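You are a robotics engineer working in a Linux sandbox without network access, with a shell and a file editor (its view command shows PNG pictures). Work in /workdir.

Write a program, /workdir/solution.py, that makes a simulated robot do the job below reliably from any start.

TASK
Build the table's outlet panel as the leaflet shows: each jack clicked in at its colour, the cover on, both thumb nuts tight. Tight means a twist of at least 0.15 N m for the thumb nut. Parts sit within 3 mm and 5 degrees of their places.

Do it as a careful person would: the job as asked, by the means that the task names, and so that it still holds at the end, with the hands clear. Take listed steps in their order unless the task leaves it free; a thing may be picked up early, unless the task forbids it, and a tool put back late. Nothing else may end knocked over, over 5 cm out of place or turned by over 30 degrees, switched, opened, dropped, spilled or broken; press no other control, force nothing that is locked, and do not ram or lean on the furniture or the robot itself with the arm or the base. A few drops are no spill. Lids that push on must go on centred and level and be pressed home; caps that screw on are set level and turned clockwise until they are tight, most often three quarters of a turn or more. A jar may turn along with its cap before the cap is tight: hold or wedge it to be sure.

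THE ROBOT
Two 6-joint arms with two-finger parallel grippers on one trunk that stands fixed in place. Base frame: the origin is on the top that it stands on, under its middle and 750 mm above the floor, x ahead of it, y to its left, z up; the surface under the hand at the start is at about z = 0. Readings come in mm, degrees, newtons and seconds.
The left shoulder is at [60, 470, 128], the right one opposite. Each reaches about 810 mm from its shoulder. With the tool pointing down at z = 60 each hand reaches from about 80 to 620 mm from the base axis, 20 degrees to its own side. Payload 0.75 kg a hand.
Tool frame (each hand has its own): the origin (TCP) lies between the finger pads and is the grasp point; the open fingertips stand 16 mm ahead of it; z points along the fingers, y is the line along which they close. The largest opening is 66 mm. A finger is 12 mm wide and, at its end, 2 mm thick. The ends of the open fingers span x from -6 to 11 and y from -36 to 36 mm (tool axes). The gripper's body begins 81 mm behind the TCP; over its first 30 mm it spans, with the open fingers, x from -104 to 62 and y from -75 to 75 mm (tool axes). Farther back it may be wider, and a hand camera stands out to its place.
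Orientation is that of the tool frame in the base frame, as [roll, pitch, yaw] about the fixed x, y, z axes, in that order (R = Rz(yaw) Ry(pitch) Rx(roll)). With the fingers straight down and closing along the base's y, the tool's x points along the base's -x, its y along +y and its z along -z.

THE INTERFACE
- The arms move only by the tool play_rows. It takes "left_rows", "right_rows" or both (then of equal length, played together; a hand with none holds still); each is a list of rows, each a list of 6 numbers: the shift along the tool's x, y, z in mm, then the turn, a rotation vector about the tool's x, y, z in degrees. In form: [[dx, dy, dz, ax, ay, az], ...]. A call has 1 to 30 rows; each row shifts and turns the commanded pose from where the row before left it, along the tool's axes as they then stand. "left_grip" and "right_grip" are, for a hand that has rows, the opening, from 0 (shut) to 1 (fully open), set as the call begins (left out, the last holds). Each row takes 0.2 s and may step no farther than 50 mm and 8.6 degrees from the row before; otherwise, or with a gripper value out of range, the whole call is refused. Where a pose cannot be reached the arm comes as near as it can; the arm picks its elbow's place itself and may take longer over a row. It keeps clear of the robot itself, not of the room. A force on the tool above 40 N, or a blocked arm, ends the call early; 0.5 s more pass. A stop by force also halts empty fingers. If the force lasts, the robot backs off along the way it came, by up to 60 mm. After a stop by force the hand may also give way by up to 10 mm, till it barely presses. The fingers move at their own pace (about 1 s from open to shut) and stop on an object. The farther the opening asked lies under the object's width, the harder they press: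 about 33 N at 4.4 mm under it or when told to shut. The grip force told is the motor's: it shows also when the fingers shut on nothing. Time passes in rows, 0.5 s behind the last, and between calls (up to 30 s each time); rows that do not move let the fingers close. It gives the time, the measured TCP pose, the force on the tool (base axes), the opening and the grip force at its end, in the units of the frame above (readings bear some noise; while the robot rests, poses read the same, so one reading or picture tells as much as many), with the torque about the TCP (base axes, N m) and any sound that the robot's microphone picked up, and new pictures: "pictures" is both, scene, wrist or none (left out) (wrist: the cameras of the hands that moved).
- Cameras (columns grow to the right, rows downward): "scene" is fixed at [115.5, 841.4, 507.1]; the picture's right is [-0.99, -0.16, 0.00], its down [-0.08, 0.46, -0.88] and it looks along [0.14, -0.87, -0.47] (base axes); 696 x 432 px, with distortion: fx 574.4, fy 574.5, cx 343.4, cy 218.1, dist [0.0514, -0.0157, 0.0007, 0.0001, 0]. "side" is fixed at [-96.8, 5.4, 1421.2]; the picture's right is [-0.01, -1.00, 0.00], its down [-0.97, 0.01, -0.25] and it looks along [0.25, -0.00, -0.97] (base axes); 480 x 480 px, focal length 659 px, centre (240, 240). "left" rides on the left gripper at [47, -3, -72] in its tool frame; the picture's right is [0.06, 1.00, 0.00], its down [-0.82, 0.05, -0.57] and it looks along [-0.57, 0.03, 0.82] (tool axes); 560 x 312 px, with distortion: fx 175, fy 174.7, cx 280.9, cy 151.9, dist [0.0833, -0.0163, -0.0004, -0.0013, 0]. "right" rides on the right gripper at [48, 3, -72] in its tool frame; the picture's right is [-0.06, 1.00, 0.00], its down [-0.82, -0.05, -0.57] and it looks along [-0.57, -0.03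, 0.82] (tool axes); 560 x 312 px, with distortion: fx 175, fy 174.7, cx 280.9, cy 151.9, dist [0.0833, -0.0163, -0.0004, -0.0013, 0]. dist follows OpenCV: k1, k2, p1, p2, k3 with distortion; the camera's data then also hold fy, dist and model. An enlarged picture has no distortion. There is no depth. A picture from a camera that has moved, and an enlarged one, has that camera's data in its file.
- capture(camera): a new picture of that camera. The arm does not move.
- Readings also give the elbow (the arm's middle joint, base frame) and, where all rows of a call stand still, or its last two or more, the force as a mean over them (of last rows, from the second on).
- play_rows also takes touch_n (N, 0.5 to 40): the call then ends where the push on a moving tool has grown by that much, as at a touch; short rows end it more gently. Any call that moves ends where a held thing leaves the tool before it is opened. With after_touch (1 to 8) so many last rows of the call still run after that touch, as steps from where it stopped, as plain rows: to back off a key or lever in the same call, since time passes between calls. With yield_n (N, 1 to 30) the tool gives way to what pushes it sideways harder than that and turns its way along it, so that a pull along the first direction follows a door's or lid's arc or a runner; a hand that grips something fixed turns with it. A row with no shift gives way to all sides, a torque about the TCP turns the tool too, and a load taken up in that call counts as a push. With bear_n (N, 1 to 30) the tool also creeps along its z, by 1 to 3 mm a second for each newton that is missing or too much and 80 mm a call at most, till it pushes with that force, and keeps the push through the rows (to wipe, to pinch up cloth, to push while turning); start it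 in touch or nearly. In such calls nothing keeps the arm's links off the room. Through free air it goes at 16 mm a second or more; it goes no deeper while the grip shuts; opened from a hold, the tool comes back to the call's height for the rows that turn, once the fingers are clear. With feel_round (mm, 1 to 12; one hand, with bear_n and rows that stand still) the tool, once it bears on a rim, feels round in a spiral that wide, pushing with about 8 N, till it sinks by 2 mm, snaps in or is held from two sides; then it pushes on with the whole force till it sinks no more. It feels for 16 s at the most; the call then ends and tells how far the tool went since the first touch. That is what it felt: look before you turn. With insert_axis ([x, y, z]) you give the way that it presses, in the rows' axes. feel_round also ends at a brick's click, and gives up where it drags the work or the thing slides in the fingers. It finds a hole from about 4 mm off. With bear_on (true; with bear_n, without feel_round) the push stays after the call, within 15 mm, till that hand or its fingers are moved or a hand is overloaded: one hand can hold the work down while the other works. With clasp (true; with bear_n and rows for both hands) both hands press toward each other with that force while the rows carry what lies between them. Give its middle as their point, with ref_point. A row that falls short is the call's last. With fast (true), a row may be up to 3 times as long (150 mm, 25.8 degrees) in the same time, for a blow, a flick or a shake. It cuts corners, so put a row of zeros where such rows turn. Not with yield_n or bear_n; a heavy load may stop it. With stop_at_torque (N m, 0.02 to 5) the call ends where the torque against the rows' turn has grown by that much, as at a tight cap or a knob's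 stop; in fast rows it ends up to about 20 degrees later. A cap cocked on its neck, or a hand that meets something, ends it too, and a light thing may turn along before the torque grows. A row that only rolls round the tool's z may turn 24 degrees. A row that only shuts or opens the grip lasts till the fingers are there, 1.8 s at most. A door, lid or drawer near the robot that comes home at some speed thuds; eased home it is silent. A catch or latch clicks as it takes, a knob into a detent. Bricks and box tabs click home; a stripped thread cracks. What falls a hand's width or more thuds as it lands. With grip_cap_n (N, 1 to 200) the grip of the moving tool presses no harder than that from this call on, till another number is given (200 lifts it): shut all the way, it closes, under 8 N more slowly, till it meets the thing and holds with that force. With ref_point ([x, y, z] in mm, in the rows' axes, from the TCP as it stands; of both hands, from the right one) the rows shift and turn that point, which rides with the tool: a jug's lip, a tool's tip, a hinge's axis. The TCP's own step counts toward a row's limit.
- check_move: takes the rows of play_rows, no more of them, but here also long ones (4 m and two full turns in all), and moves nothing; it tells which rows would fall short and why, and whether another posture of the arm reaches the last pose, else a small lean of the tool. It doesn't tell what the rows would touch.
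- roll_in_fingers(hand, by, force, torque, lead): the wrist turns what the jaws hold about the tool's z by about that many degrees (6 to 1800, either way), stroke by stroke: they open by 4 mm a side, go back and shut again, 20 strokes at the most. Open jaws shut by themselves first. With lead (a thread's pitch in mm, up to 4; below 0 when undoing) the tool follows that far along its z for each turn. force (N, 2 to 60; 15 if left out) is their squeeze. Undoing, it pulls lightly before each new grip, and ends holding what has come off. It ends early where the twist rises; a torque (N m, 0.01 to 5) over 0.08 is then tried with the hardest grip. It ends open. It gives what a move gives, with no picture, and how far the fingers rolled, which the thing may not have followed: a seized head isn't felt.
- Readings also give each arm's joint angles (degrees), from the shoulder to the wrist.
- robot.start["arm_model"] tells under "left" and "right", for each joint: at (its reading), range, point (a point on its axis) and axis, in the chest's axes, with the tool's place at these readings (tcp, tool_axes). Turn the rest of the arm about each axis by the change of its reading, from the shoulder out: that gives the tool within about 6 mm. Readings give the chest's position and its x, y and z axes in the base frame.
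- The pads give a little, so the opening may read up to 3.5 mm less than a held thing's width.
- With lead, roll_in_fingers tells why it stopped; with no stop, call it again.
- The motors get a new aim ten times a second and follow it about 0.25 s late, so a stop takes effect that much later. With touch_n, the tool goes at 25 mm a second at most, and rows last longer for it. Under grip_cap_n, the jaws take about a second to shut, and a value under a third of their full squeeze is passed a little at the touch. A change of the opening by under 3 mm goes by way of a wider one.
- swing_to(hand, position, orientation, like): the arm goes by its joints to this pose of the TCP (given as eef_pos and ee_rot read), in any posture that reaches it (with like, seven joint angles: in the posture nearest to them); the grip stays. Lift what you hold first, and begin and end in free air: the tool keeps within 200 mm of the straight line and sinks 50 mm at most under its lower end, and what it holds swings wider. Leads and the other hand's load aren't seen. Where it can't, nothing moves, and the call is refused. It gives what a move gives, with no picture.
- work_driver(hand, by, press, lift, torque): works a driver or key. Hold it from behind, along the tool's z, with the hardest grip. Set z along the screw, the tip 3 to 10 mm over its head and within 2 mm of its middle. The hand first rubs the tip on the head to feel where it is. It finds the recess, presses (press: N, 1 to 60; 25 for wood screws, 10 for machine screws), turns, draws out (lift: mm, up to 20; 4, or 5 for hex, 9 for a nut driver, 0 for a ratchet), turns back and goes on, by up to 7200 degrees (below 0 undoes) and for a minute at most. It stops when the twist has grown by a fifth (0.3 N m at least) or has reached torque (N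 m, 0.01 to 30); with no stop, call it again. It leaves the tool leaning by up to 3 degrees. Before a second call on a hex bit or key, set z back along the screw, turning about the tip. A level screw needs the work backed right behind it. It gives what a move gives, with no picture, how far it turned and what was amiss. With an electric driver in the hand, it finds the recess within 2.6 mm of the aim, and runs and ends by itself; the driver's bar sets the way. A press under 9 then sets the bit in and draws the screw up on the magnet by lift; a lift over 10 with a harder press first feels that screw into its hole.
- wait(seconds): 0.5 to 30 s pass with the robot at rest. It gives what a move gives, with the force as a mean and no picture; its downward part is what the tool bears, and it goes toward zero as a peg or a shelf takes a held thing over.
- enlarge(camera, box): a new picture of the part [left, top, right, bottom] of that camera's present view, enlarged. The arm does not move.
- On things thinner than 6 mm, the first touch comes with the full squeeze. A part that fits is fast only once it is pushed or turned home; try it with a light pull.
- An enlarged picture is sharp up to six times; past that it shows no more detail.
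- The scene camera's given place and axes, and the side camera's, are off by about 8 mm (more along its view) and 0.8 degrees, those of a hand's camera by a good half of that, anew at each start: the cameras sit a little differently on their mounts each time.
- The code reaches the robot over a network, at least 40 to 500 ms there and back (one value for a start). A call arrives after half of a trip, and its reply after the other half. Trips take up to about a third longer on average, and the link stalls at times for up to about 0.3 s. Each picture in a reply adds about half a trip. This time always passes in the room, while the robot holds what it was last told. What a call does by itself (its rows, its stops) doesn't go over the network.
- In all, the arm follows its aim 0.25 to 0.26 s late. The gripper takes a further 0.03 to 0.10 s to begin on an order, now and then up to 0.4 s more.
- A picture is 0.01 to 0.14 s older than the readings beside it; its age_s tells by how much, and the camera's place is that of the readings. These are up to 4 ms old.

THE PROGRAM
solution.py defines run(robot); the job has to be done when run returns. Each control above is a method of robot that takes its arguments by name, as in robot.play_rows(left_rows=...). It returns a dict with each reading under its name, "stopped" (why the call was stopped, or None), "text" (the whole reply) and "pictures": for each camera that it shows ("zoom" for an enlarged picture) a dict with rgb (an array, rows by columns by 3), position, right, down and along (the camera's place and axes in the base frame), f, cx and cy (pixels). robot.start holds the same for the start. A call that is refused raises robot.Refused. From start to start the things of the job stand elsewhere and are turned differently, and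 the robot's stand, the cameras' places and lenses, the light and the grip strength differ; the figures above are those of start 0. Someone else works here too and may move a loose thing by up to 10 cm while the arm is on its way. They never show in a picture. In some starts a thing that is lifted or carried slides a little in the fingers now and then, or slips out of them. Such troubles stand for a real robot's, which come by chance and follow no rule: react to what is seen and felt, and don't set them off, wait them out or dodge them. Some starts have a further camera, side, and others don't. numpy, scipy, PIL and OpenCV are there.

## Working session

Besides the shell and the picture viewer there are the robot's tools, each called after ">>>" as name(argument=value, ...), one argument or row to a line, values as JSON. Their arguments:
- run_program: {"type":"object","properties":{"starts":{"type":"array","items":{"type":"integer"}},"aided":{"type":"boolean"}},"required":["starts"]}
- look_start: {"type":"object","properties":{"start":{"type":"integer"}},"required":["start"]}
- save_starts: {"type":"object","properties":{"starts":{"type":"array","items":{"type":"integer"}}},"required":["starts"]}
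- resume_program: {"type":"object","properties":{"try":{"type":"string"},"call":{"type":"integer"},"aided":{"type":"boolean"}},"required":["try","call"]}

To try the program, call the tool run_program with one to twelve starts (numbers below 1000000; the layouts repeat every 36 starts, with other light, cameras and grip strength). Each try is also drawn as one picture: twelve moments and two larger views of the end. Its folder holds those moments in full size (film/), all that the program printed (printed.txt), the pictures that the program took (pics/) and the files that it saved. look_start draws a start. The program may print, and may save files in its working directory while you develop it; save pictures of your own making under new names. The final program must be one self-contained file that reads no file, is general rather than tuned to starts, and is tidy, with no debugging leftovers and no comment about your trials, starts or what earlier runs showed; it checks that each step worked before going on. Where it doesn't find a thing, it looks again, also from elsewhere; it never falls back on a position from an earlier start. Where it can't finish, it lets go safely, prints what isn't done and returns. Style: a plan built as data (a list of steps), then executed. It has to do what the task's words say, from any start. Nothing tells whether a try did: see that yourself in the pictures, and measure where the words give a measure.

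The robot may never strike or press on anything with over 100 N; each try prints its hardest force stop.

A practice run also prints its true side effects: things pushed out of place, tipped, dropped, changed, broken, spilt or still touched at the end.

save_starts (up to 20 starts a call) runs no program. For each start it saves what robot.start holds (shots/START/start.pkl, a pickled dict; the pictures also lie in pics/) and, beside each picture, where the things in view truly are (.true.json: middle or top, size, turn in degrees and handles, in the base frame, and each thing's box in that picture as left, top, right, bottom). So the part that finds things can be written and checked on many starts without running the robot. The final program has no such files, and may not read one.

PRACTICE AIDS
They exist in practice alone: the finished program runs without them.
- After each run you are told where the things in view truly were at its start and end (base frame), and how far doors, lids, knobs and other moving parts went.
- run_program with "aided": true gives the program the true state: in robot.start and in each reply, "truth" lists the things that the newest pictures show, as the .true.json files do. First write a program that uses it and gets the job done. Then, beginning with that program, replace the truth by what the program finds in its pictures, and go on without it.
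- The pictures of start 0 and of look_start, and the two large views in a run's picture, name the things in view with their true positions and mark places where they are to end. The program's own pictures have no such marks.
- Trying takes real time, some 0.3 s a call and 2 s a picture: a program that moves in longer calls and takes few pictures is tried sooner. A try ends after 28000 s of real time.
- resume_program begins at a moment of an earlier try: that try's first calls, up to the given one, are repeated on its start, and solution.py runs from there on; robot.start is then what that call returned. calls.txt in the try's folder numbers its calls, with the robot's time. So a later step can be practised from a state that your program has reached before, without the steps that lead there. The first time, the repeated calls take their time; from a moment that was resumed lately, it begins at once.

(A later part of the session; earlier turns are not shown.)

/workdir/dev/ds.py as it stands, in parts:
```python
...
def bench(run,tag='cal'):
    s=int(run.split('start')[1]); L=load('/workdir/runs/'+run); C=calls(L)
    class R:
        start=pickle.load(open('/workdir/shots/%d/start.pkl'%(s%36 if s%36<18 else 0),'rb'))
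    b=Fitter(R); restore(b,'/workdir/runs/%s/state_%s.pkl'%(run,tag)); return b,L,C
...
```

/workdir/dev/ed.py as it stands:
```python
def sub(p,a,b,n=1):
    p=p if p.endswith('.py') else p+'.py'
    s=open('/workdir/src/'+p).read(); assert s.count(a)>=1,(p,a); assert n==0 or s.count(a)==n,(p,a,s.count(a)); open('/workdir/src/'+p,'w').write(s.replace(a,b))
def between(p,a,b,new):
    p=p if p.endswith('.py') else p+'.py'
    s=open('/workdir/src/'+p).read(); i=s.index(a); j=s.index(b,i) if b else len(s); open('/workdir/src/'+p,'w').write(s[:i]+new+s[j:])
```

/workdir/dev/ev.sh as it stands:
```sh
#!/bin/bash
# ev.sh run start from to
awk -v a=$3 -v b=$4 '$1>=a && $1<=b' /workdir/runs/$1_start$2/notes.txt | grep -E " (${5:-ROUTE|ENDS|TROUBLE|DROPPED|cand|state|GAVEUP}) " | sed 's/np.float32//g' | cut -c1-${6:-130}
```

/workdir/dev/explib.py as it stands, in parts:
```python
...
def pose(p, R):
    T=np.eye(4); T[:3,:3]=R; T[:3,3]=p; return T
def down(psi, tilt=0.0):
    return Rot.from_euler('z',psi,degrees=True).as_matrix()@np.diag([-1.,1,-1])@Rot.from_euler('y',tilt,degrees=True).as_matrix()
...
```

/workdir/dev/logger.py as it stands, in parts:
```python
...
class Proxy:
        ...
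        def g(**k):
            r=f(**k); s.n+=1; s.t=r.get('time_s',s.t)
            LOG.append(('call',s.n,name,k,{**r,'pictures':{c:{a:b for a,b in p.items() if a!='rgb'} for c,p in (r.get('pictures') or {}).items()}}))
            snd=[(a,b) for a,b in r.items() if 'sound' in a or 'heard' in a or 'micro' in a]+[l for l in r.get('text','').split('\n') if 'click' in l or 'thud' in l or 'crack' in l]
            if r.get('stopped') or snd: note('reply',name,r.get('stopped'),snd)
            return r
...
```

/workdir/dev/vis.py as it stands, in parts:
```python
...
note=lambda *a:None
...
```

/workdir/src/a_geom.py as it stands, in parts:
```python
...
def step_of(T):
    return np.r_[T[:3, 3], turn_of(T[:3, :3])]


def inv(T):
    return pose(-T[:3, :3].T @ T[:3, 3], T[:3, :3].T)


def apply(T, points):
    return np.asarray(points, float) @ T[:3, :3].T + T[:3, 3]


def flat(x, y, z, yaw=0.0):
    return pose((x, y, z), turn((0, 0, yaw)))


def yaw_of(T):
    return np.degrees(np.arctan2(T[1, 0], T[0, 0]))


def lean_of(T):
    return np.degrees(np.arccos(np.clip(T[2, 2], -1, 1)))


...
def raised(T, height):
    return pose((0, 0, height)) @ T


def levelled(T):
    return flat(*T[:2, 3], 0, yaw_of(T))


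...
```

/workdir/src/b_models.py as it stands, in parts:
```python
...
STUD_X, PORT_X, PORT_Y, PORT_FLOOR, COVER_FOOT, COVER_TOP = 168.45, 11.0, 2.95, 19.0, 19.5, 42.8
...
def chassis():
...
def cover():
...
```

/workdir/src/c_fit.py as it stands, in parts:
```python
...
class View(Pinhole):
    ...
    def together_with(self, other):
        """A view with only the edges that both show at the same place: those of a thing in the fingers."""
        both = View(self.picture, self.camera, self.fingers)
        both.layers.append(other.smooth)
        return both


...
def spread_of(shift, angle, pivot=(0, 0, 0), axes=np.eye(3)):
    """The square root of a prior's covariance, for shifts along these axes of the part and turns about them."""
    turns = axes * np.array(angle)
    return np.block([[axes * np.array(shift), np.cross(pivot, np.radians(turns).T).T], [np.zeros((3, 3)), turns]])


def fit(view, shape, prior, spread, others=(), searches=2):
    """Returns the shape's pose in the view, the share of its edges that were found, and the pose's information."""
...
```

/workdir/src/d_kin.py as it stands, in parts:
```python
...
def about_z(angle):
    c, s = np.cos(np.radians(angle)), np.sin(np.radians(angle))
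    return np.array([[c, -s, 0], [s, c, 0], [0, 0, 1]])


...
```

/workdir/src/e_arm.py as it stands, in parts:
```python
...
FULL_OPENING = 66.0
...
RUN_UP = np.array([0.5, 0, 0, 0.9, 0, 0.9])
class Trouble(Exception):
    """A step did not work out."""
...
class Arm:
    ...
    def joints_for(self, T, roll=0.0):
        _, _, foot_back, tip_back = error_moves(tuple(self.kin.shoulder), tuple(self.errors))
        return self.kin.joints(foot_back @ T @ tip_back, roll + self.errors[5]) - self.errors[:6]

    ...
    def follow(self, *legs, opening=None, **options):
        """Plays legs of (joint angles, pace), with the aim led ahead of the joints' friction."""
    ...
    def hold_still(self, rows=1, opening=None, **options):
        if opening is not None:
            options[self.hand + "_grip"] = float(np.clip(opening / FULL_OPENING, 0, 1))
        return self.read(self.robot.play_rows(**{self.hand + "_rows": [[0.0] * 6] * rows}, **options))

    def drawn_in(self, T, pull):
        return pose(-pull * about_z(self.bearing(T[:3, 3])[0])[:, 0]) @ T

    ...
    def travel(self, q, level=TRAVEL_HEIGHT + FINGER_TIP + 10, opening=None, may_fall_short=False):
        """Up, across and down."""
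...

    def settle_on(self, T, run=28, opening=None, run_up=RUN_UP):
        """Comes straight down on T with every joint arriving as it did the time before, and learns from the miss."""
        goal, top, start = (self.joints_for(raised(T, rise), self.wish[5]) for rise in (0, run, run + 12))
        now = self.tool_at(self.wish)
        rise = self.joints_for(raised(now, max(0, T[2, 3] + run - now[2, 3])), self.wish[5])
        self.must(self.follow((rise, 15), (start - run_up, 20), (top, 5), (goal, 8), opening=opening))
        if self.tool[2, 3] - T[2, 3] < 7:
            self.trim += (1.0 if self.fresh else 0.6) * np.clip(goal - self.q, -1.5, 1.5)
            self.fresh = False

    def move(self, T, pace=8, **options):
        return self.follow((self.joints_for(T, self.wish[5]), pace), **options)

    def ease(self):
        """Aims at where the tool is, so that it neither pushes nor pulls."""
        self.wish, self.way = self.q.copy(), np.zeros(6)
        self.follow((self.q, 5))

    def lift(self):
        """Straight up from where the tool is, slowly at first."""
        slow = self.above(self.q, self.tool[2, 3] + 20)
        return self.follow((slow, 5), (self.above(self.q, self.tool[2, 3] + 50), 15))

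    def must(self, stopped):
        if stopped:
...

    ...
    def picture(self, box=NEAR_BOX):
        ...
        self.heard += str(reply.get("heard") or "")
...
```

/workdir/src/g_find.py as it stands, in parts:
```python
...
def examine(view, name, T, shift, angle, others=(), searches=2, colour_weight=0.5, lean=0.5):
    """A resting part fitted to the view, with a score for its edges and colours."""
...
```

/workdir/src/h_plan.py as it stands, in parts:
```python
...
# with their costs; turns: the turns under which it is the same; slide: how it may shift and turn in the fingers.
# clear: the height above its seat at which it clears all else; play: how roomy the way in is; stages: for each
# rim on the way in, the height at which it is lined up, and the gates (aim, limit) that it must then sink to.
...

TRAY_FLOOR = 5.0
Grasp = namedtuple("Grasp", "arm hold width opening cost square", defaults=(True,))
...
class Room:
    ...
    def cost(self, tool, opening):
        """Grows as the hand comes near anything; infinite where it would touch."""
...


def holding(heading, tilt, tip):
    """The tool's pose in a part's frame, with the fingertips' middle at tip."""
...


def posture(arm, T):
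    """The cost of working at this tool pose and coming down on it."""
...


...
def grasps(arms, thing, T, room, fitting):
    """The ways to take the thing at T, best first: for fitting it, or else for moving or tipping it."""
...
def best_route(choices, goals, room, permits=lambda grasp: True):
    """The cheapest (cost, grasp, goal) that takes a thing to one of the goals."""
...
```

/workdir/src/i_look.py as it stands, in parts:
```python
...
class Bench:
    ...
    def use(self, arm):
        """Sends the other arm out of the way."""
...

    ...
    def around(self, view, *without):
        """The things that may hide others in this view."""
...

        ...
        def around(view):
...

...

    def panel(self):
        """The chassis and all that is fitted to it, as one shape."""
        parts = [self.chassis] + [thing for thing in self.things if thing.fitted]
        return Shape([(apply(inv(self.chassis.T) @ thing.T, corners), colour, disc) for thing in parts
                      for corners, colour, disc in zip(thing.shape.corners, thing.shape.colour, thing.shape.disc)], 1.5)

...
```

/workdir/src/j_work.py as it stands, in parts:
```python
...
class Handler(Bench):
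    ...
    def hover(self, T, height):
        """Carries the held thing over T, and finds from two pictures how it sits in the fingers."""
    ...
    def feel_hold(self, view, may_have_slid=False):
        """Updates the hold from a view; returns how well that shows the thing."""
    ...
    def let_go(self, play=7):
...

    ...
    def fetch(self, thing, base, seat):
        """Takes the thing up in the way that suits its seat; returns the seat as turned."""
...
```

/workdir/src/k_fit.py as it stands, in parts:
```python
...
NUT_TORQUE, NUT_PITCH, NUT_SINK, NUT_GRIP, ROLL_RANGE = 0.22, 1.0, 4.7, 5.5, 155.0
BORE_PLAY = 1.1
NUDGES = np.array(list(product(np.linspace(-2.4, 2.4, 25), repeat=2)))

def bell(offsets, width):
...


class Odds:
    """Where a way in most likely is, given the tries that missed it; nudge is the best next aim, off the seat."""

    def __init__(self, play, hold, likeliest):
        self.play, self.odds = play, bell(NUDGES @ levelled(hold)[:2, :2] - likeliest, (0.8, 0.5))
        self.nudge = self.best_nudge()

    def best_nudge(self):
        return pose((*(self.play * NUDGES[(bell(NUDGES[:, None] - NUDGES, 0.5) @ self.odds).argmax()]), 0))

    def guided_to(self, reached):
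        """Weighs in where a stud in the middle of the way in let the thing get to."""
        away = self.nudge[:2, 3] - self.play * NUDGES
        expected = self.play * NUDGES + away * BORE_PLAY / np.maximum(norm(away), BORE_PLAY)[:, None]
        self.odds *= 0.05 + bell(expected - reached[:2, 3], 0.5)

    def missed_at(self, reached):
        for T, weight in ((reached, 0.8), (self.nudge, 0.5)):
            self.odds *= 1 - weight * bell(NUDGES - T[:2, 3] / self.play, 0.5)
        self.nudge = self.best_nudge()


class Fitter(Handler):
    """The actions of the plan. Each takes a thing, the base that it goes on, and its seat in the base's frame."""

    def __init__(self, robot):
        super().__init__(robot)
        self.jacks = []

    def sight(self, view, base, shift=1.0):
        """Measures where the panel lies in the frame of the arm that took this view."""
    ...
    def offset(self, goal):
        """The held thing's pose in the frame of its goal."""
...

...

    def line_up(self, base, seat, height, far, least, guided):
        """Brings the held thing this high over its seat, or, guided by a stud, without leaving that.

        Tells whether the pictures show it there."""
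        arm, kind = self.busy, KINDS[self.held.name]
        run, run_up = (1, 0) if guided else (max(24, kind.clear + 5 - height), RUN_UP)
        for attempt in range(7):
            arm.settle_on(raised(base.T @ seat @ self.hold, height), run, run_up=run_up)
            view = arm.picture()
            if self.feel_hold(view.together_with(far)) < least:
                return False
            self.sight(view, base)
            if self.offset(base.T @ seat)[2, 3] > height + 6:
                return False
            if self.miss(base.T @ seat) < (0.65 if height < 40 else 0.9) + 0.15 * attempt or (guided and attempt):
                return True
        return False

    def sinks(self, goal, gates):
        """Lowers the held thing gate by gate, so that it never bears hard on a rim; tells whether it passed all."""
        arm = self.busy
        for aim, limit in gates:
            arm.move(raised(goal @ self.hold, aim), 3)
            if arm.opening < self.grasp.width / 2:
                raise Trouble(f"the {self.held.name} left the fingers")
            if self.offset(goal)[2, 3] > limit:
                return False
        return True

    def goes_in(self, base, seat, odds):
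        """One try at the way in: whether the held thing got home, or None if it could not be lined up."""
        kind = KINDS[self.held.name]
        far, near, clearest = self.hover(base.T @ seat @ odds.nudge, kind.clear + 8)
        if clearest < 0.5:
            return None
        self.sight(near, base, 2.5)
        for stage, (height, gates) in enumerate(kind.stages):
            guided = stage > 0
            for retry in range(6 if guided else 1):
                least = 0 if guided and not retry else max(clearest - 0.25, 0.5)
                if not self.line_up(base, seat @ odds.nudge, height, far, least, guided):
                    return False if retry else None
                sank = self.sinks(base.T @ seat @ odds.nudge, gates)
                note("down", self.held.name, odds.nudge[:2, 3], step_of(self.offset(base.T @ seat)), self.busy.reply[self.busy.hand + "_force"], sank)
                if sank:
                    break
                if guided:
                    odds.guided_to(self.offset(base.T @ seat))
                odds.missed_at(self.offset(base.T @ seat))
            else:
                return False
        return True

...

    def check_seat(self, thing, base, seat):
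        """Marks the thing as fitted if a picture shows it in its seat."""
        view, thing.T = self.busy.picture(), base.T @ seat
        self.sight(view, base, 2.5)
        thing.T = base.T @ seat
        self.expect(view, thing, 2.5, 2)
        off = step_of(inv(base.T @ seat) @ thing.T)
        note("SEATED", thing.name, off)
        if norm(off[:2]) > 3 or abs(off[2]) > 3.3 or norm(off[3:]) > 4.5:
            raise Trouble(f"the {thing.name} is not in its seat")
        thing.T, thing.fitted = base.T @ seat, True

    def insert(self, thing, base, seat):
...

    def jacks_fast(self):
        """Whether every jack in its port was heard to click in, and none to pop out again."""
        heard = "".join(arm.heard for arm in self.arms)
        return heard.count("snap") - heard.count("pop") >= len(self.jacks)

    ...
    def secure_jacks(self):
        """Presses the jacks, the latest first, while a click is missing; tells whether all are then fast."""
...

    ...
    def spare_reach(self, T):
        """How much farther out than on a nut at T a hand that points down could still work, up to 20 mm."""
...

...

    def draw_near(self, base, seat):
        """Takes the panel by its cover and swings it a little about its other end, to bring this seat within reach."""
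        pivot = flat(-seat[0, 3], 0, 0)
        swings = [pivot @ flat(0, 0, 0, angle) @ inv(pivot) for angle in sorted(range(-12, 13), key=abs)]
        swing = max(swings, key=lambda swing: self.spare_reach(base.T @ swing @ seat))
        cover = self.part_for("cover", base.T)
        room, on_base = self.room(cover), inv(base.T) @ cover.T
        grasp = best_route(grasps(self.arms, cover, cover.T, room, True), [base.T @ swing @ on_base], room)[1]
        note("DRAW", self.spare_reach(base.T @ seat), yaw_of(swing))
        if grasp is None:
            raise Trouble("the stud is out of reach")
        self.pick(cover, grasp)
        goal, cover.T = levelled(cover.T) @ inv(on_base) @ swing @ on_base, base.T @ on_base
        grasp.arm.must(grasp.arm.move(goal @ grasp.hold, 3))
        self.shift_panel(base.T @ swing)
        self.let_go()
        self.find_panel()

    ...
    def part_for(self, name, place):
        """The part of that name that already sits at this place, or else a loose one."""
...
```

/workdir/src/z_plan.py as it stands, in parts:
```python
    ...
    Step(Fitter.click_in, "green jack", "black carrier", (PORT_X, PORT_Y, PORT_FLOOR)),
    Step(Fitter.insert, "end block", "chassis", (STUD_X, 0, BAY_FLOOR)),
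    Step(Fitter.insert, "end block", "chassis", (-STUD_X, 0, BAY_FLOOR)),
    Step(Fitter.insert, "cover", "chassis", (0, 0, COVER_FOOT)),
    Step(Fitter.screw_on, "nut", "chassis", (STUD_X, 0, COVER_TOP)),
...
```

```bash
cd /workdir; grep -h ' loose ' runs/029*/notes.txt | sed 's/\[ */[/' | awk '{printf "%s/%s/%s ",$4,$5,$8}'; echo; cd dev; python3 - <<'P'
from ed import *
between('h_plan','# clear: the height above','TRAY_FLOOR','''# clear: the height above its seat at which it clears all else; play: how roomy the way in is; height: where above
# its seat it is lined up; gates: the heights (aim, limit) that it must then sink to, one after the other.
Kind = namedtuple("Kind", "tip across turns slide clear play height gates")
MODULE = Kind(17, {1: 0}, (0, 180), (3, 0.3, 3, 0.4, 5, 0.4), 40, 1.0, 17, ((4, 7.5), (-2, 4)))
JACK = MODULE._replace(tip=21.5, across={1: 0, 0: 5}, clear=20, height=23, gates=((10, 13.5), (-2, 10)))
KINDS = dict.fromkeys(("mains", "fuse", "charger", "video", "blank"), MODULE) | {
    "white carrier": MODULE._replace(turns=(0,)), "black carrier": MODULE._replace(turns=(0,)),
    "barrier": MODULE._replace(across={0: 0, 1: 25}, clear=16),
    "end block": MODULE._replace(clear=48, height=51, gates=((37, 41), (28, 31.5), (7, 13))),
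    "red jack": JACK, "yellow jack": JACK, "blue jack": JACK, "green jack": JACK,
    "cover": Kind(8, {1: 0}, (0, 180), (3, 0.3, 1, 0.3, 2, 0.4), 36, 1.0, 28, ((14, 17.5), (7, 10.5), (-3, 3.7))),
    "nut": Kind(3, {1: 0}, (0, 120, 240), (2.5, 0.3, 1, 0.2, 0.2, 0.2), 7, 1.5, 10, ((-1, 7),))}

''')
between('k_fit','class Odds:','class Fitter','''class Odds:
    """Where a way in most likely is, given the tries that missed it; nudge is the best next aim, off the seat.

    A hand that presses on a rim gives way outward, so the way in is sought on the inward side."""

    def __init__(self, play, hold, inward, whim):
        self.play, self.inward = play, inward
        self.odds = bell((NUDGES - 0.3 * inward / play - whim) @ levelled(hold)[:2, :2], (0.7, 0.5))
        self.nudge = self.best_nudge()

    def best_nudge(self):
        return pose((*(self.play * NUDGES[(bell(NUDGES[:, None] - NUDGES, 0.6) @ self.odds).argmax()]), 0))

    def missed_at(self, reached):
        for miss in (reached[:2, 3] + 0.8 * self.inward, self.nudge[:2, 3]):
            self.odds *= 1 - 0.45 * bell(NUDGES - miss / self.play, 0.6)
        self.nudge = self.best_nudge()


''')
sub('k_fit','BORE_PLAY = 1.1\nNUDGES = np.array(list(product(np.linspace(-2.4, 2.4, 25), repeat=2)))','NUDGES = np.array(list(product(np.linspace(-2, 2, 21), repeat=2)))')
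between('k_fit','    def line_up(','    def sinks(','''    def line_up(self, base, seat, far, least):
        """Brings the held thing close over its seat; tells whether the pictures show it there."""
        arm, kind = self.busy, KINDS[self.held.name]
        for attempt in range(7):
            arm.settle_on(raised(base.T @ seat @ self.hold, kind.height), max(24, kind.clear + 5 - kind.height))
            view = arm.picture()
            if self.feel_hold(view.together_with(far)) < least:
                return False
            self.sight(view, base)
            if self.offset(base.T @ seat)[2, 3] > kind.height + 6:
                return False
            if self.miss(base.T @ seat) < (0.65 if kind.height < 40 else 0.9) + 0.15 * attempt:
                return True
        return False

''')
between('k_fit','    def goes_in(','    def check_seat(','''    def goes_in(self, base, aim):
        """One try at the way in: whether the held thing got home, or None if it could not be lined up."""
        kind = KINDS[self.held.name]
        far, near, clearest = self.hover(base.T @ aim, kind.clear + 8)
        if clearest < 0.5:
            return None
        self.sight(near, base, 2.5)
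        return self.sinks(base.T @ aim, kind.gates) if self.line_up(base, aim, far, max(clearest - 0.25, 0.5)) else None

    def lower_into(self, base, seat, holds=lambda: True):
        """Brings the held thing down into its seat, until it is home and holds there."""
        arm, name, goal, blind = self.busy, self.held.name, base.T @ seat, 0
        inward = (inv(goal) @ arm.drawn_in(goal, 1))[:2, 3]
        odds = Odds(KINDS[name].play, self.hold, inward, self.dice.normal(0, 0.1 * min(self.tries, 4), 2))
        for _ in range(8 if lean_of(self.hold) > 163 else 4):
            home = self.goes_in(base, seat @ odds.nudge)
            note("down", name, odds.nudge[:2, 3], step_of(self.offset(base.T @ seat)), arm.reply[arm.hand + "_force"], home)
            if home is not None:
                odds.missed_at(self.offset(base.T @ seat))
            if home and holds():
                return
            arm.must(arm.lift())
            blind += home is None
            if blind == 3:
                break
        raise Trouble(f"the {name} does not go in")

''')
sub('k_fit','''    def jacks_fast(self):''','''    def jiggle(self, T, width, reach):
        """Circles round T with the fingers loosely astride a thing, to slide it off a rim that it is caught on."""
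        arm = self.busy
        arm.hold_still(3, opening=width + 5)
        stops = [pose(reach * about_z(yaw_of(T) + angle)[:, 0]) @ T for angle in np.r_[0:360:30, 360:-1:-30]] + [T]
        arm.must(arm.follow(*((arm.joints_for(stop, arm.wish[5]), 4) for stop in stops)))

    def settles(self, base, seat):
        """Lets the held thing loose on its stud and jiggles it; takes it again unless a picture shows it down."""
        arm, thing = self.busy, self.held
        arm.ease()
        for reach in (5, 6, 7):
            self.jiggle(raised(base.T @ seat @ self.hold, 4), self.grasp.width, reach)
            view = arm.picture()
            self.sight(view, base, 2.5)
            fits = [examine(view, thing.name, raised(base.T @ seat, z), 1, 1, self.around(view, thing)) for z in (0, 4, 8)]
            note("loose", reach, ["%.2f" % t.score for t in fits], step_of(inv(base.T @ seat) @ max(fits, key=lambda t: t.score).T))
            if (inv(base.T @ seat) @ max(fits, key=lambda t: t.score).T)[2, 3] < 3:
                return True
        arm.must(arm.move(raised(base.T @ seat @ self.hold, 8), 4))
        arm.hold_still(1, opening=0)
        arm.hold_still(2)
        return False

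    def thread_on(self, thing, base, seat):
        """Lowers a block over its stud, and settles it in its bay."""
        if not thing.fitted:
            seat = self.fetch(thing, base, seat)
            self.lower_into(base, seat, lambda: self.settles(base, seat))
            self.let_go()
            self.check_seat(thing, base, seat)
        self.secure_jacks()

    def gap_under(self, view, cover, x):
        """How far above its seat the view shows the cover to be, at this place along the chassis."""
        inside = self.panel(without=cover)
        below = fit(view, inside, self.chassis.T, spread_of((1, 1, 2), (0.3, 0.05, 0.2), (x, 0, 30)), [(cover.shape, cover.T)])[0]
        seen = fit(view, cover.shape, raised(below, COVER_FOOT + 2), spread_of((1, 1, 2.5), (0.3, 0.05, 0.2), (x, 0, 20)), [(inside, below)])[0]
        note("GAP", x, apply(inv(below) @ seen, (x, 0, 0))[2] - COVER_FOOT, round(lean_of(self.busy.tool) - 180), round(yaw_of(inv(below) @ self.busy.tool)))
        return apply(inv(below) @ seen, (x, 0, 0))[2] - COVER_FOOT

    def bed_down(self, cover, base, x):
        """Jiggles the cover at this place along it, as long as a close view shows it caught on a module there."""
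        holds = [holding(heading, tilt, (x, 0, COVER_FOOT + 12)) for heading in (0, 180) for tilt in range(-30, 31, 5)]
        room, width = self.room(cover), cover.shape.size[1]
        arm, hold = min(product(self.arms, holds), key=lambda pair: (
            posture(pair[0], base.T @ pair[1]) + room.cost(base.T @ pair[1], FULL_OPENING) - lean_of(pair[1])))
        self.use(arm)
        arm.travel(arm.joints_for(raised(base.T @ hold, 65)), opening=FULL_OPENING)
        for reach in (5, 6, 7, None):
            arm.settle_on(raised(base.T @ hold, 32), 20, opening=FULL_OPENING)
            view = arm.picture()
            self.sight(view, base, 2.5)
            if self.gap_under(view, cover, x) < 2.1:
                return
            if reach:
                arm.must(arm.move(base.T @ hold, 5))
                self.jiggle(base.T @ hold, width, reach)
        cover.fitted = False
        raise Trouble("the cover stays caught on a module")

    def put_on(self, thing, base, seat):
        """Fits the cover, and sees that both its ends are down."""
        self.insert(thing, base, seat)
        for x in (-115, 115):
            self.bed_down(thing, base, x)

    def jacks_fast(self):''')
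sub('i_look','''    def panel(self):''','''    def panel(self, without=None):''')
sub('i_look','[thing for thing in self.things if thing.fitted]\n        return Shape','[thing for thing in self.things if thing.fitted and thing is not without]\n        return Shape')
sub('e_arm','def settle_on(self, T, run=28, opening=None, run_up=RUN_UP):','def settle_on(self, T, run, opening=None):')
sub('e_arm','start - run_up','start - RUN_UP')
sub('z_plan','Fitter.insert, "end block"','Fitter.thread_on, "end block"',2)
sub('z_plan','Fitter.insert, "cover"','Fitter.put_on, "cover"')
sub('k_fit','''        room, on_base = self.room(cover), inv(base.T) @ cover.T
        grasp = best_route(grasps(self.arms, cover, cover.T, room, True), [base.T @ swing @ on_base], room)[1]
''','''        on_base = inv(base.T) @ cover.T
        grasp = next((grasp for grasp in grasps(self.arms, cover, cover.T, self.room(cover), True)
                      if np.isfinite(posture(grasp.arm, base.T @ swing @ on_base @ grasp.hold))), None)
''')
P
grep -n 'settle_on(' ../src/*.py | grep -v ', 20\|max(24' ; cat > t117.py <<'E'
from ds import *
for run in ('031_start49','031_start55','031_start58','031_start41','031_start37','031_start81'):
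    b,L,C=bench(run,16); cover=b.part_for('cover',b.chassis.T); base=b.chassis; room=b.room(cover)
    print(run,[(g.arm.hand,round(lean_of(g.hold)-180),round(g.cost)) for g in grasps(b.arms,cover,cover.T,room,True)[:3]],b.spare_reach(base.T@flat(-STUD_X,0,COVER_TOP)))
    for x in (-115,115):
        holds = [holding(heading, tilt, (x, 0, COVER_FOOT + 12)) for heading in (0, 180) for tilt in range(-30, 31, 5)]
        k=lambda pair: posture(pair[0], base.T @ pair[1]) + room.cost(base.T @ pair[1], FULL_OPENING) - lean_of(pair[1])
        p=min(product(b.arms,holds),key=k); print('  ',x,p[0].hand,round(k(p)+180),round(lean_of(p[1])-180),round(yaw_of(p[1])))
o=Odds(1,holding(0,0,np.zeros(3)),np.array([.7,-.7]),np.zeros(2)); r=np.random.default_rng(0)
for i in range(8): print(o.nudge[:2,3],end=' '); o.missed_at(pose((*(o.nudge[:2,3]-o.inward+r.normal(0,.6,2)),0)))
E
python3 t117.py; python3 t116.py nut 01 | head -8; cd ..; dev/ev.sh 031 53 1183 1215 'level|reloc|over|ROUTE|TROUBLE' 140;  dev/ev.sh 031 44 280 420 'down|ROUTE|wide|SEATED' 140 | sed -E 's/ +/ /g'
```

```text
9.4/0.64/8. 8.8/0.58/8. 9.0/0.61/7.7 8.8/0.61/9.1 9.8/0.54/9.6 10.1/0.57/10.2 9.9/0.40/8.3 10.2/0.71/1.1 9.6/0.39/8.4 9.5/0.54/9. 9.5/0.43/6.3 9.1/0.33/9.3 8.7/0.50/8.9 8.5/0.47/8.2 6.8/0.49/5.4 8.0/0.47/6.4 9.3/0.61/9.1 7.8/0.68/7.7 7.7/0.40/6.3 9.8/0.54/8.3 9.0/0.62/8.6 10.5/0.65/8.8 8.1/0.66/9. 9.4/0.65/9.2 13.5/0.61/10.1 9.3/0.61/9.7 
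../src/e_arm.py:223:    def settle_on(self, T, run, opening=None):
031_start49 [('right', 0, 6), ('right', 0, 6), ('right', -5, 8)] 14
   -115 right 5 0 180
   115 right 5 0 180
031_start55 [('right', 0, 6), ('right', 0, 6), ('right', -5, 8)] 20
   -115 right 9 0 180
   115 right 5 0 180
031_start58 [('right', 0, 6), ('right', 0, 6), ('right', -5, 8)] 8
   -115 right 14 -5 180
   115 right 5 0 0
031_start41 [('right', -10, 17), ('right', -10, 18), ('right', -15, 25)] 20
   -115 left 5 0 180
   115 right 5 0 180
031_start37 [('right', -5, 11), ('right', -5, 12), ('right', -10, 14)] 20
   -115 left 5 0 180
   115 right 5 0 180
031_start81 [('right', 0, 6), ('right', 0, 6), ('right', -5, 8)] 20
   -115 left 5 0 180
   115 right 5 0 180
[ 0.2 -0.2] [ 0.2 -0.2] [ 0.  -0.2] [ 0.8 -0.4] [-0.4 -0.4] [ 0.8 -0.4] [-0.6 -0.2] [ 1.  -0.4] low r 1 22 before [-0.03 -0.  ] [0.43 0.42] after [-0.14  0.12] drift [-0.1   0.13] [0.54 0.72] F [ 1.59 10.7 ]
low l 1 18 before [ 0.28 -0.01] [0.3  0.43] after [-0.11  0.13] drift [-0.39  0.15] [0.67 0.4 ] F [3.45 9.26]
  radial [('-9.0', '0/0'), ('-0.9', '4/4'), ('-0.6', '4/4'), ('-0.3', '2/2'), ('0.0', '16/16'), ('0.3', '11/11'), ('0.6', '3/3'), ('0.9', '0/0')]
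  tang [('-9.0', '0/0'), ('-0.9', '5/5'), ('-0.6', '7/7'), ('-0.3', '8/8'), ('0.0', '11/11'), ('0.3', '6/6'), ('0.6', '3/3'), ('0.9', '0/0')]
1185 2137 reloc cover 0.70 [-0.1 -0.1  0.7 -0.   0.4  0.1]
1185 2137 ROUTE nut right 0 24.1 7 True [ 395.5 -182.4] lean 0 0 
1187 2143 reloc nut 0.49 [-0.7  0.3  1.9  0.  -0.  -0. ]
1189 2147 reloc nut 0.47 [ 0.1  0.2  0.8  0.  -0.  -0. ]
1189 2147 over [-0.3 -0.7  0.  -0.4 -0.1 -0.3]
1190 2149 level 14.0 5.1 [-1.6, -0.9, 21.3]
1190 2149 TROUBLE the fingers met something beside the nut
1199 2166 reloc nut 0.70 [ 0.1  0.6  0.3 -0.1  0.  -0. ]
1199 2166 ROUTE nut right 0 24.1 5 True [ 394.4 -182.1] lean 0 0 
1201 2169 reloc nut 0.68 [-0.5 -0.4  0.9 -0.   0.  -0. ]
1203 2172 reloc nut 0.57 [-0.3  0.1  0.7 -0.1  0.1 -0. ]
1203 2172 over [-1.   0.1 -0.7 -0.1 -0.3  0.3]
1206 2177 level 5.9 7.0 [-3.3, -2.1, 16.9]
1208 2180 reloc nut 0.57 [-1.7 -0.3 -0.3 -0.  -0.   0. ]
1208 2180 over [-1.1  0.9 -0.5 -0.2  0.1  0. ]
1210 2184 reloc nut 0.49 [-0.   0.2  0.1 -0.1  0.   0. ]
1210 2184 over [ 1.1 -0.6  0.6 -0.1 -0.1 -0.3]
1212 2187 reloc nut 0.54 [ 0.3 -0.   0.5 -0.  -0.   0. ]
1212 2187 over [-0.7  0.4  0.6  0.1 -0.1 -0.1]
1214 2191 reloc nut 0.58 [-0.3 -0.1  0.1 -0.  -0.   0. ]
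1214 2191 over [ 0.5  0.3 -0.3  0.3 -0.  -0. ]
284 437 wide 0.90 0.89 [-0.1 -0.2 -0.4 -0.1 0.5 0.1]
288 444 ROUTE video right 0 42.0 2 True [405.7 -39.4] lean 0 0 
309 482 wide 0.92 0.93 [ 0.2 -0.1 0. -0.1 0.3 -0.1]
312 488 down video [0. 0.] [-2.4 0.5 9.8 -0. 0.4 -0.2] [5.6, 6.8, 13.1] False
319 496 wide 0.91 0.92 [ 0.2 -0.1 0. -0.2 0.3 -0.1]
324 505 down video [0. 0.] [-0.6 -0.2 11.2 0.1 0.4 0.1] [4.1, 6.1, 13.9] False
329 512 wide 0.92 0.92 [ 0.2 -0.1 0. -0.1 0.2 -0.1]
332 517 down video [0.6 0. ] [ 2.1 0.5 9.2 -0.2 -0.1 -0.2] [4.0, 5.0, 9.4] False
339 526 wide 0.91 0.90 [ 0.3 -0. -0. -0. 0.2 0.1]
346 536 wide 0.91 0.91 [ 0.3 -0. -0.1 -0. 0.2 0. ]
357 554 down video [0.6 0. ] [-0.2 0. 10.9 0.3 0.1 -0.1] [-2.5, -2.9, 11.0] False
364 563 wide 0.91 0.91 [ 0.2 -0. -0. 0. 0.2 0.1]
369 572 down video [-1. 0.2] [-0.2 0.9 11. 0. -0. -0.1] [3.4, 4.9, 14.7] False
374 578 wide 0.91 0.91 [ 0.3 -0. -0. 0. 0.2 0.1]
379 587 down video [ 1. -0.2] [ 0.2 0.6 10.5 0.2 0.7 -0.1] [5.4, 6.7, 14.3] False
386 596 wide 0.91 0.91 [ 0.2 -0. -0. -0. 0.2 0.1]
397 614 wide 0.92 0.92 [ 0.3 -0.1 -0. 0. -0.1 0.1]
405 628 ROUTE video right -5 42.0 0 True [405.7 -39.4] lean 0 0 
419 651 wide 0.90 0.91 [ 0.2 -0.1 -0.3 -0.1 -0.2 0.2]
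```

```bash
cd /workdir; ls; wc -l src/*; cat dev/sub.py; cat dev/build.sh; cat dev/final.sh
```

```text
dev
pics
runs
shots
solution.py
src
start0
    73 src/a_geom.py
   181 src/b_models.py
   207 src/c_fit.py
    55 src/d_kin.py
   268 src/e_arm.py
   129 src/f_calib.py
   222 src/g_find.py
   129 src/gg_fall.py
   141 src/h_plan.py
   237 src/i_look.py
   272 src/j_work.py
   413 src/k_fit.py
    38 src/z_plan.py
  2365 total
SUB={}
DROP={}
PER_STEP=700; LIMIT=60; PROFILE=[]
_sr=Fitter.spare_reach
def _spare(b,T):
    less={49:25,55:50}.get(start_no(),0)
    if not less: return _sr(b,T)
    return max(_sr_one(b,a,a.drawn_in(T,-less)) for a in b.arms)
def _sr_one(b,a,T):
    arms=b.arms; b.arms=[a]
    try: return _sr(b,T)
    finally: b.arms=arms
Fitter.spare_reach=_spare
#!/bin/bash
cd /workdir; python3 - "$@" <<'P'
import glob,sys
parts=[open(f).read().rstrip('\n') for f in sorted(glob.glob('src/[a-z]*_*.py'))+['dev/logger.py']+['dev/'+a for a in sys.argv[1:]]]
s='import os\nos.environ["OMP_NUM_THREADS"]=os.environ["OPENBLAS_NUM_THREADS"]="1"\n'+'\n\n\n'.join(parts)+'\n'
compile(s,'s','exec'); open('solution.py','w').write(s)
P
date
#!/bin/bash
cd /workdir; python3 - <<'P'
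import glob,re,ast
parts=[open(f).read().rstrip('\n') for f in sorted(glob.glob('src/[a-z]*_*.py'))]
s='\n'.join(l for l in '\n\n\n'.join(parts).split('\n') if not re.match(r'\s*note\(',l))+'\n'
compile(s,'s','exec'); assert not re.search(r'\bnote\(|traceback|pickle|open\(|truth',s)
open('solution.py','w').write(s); print(len(s.split('\n')),'lines; longest',max(map(len,s.split('\n'))))
P
date
```

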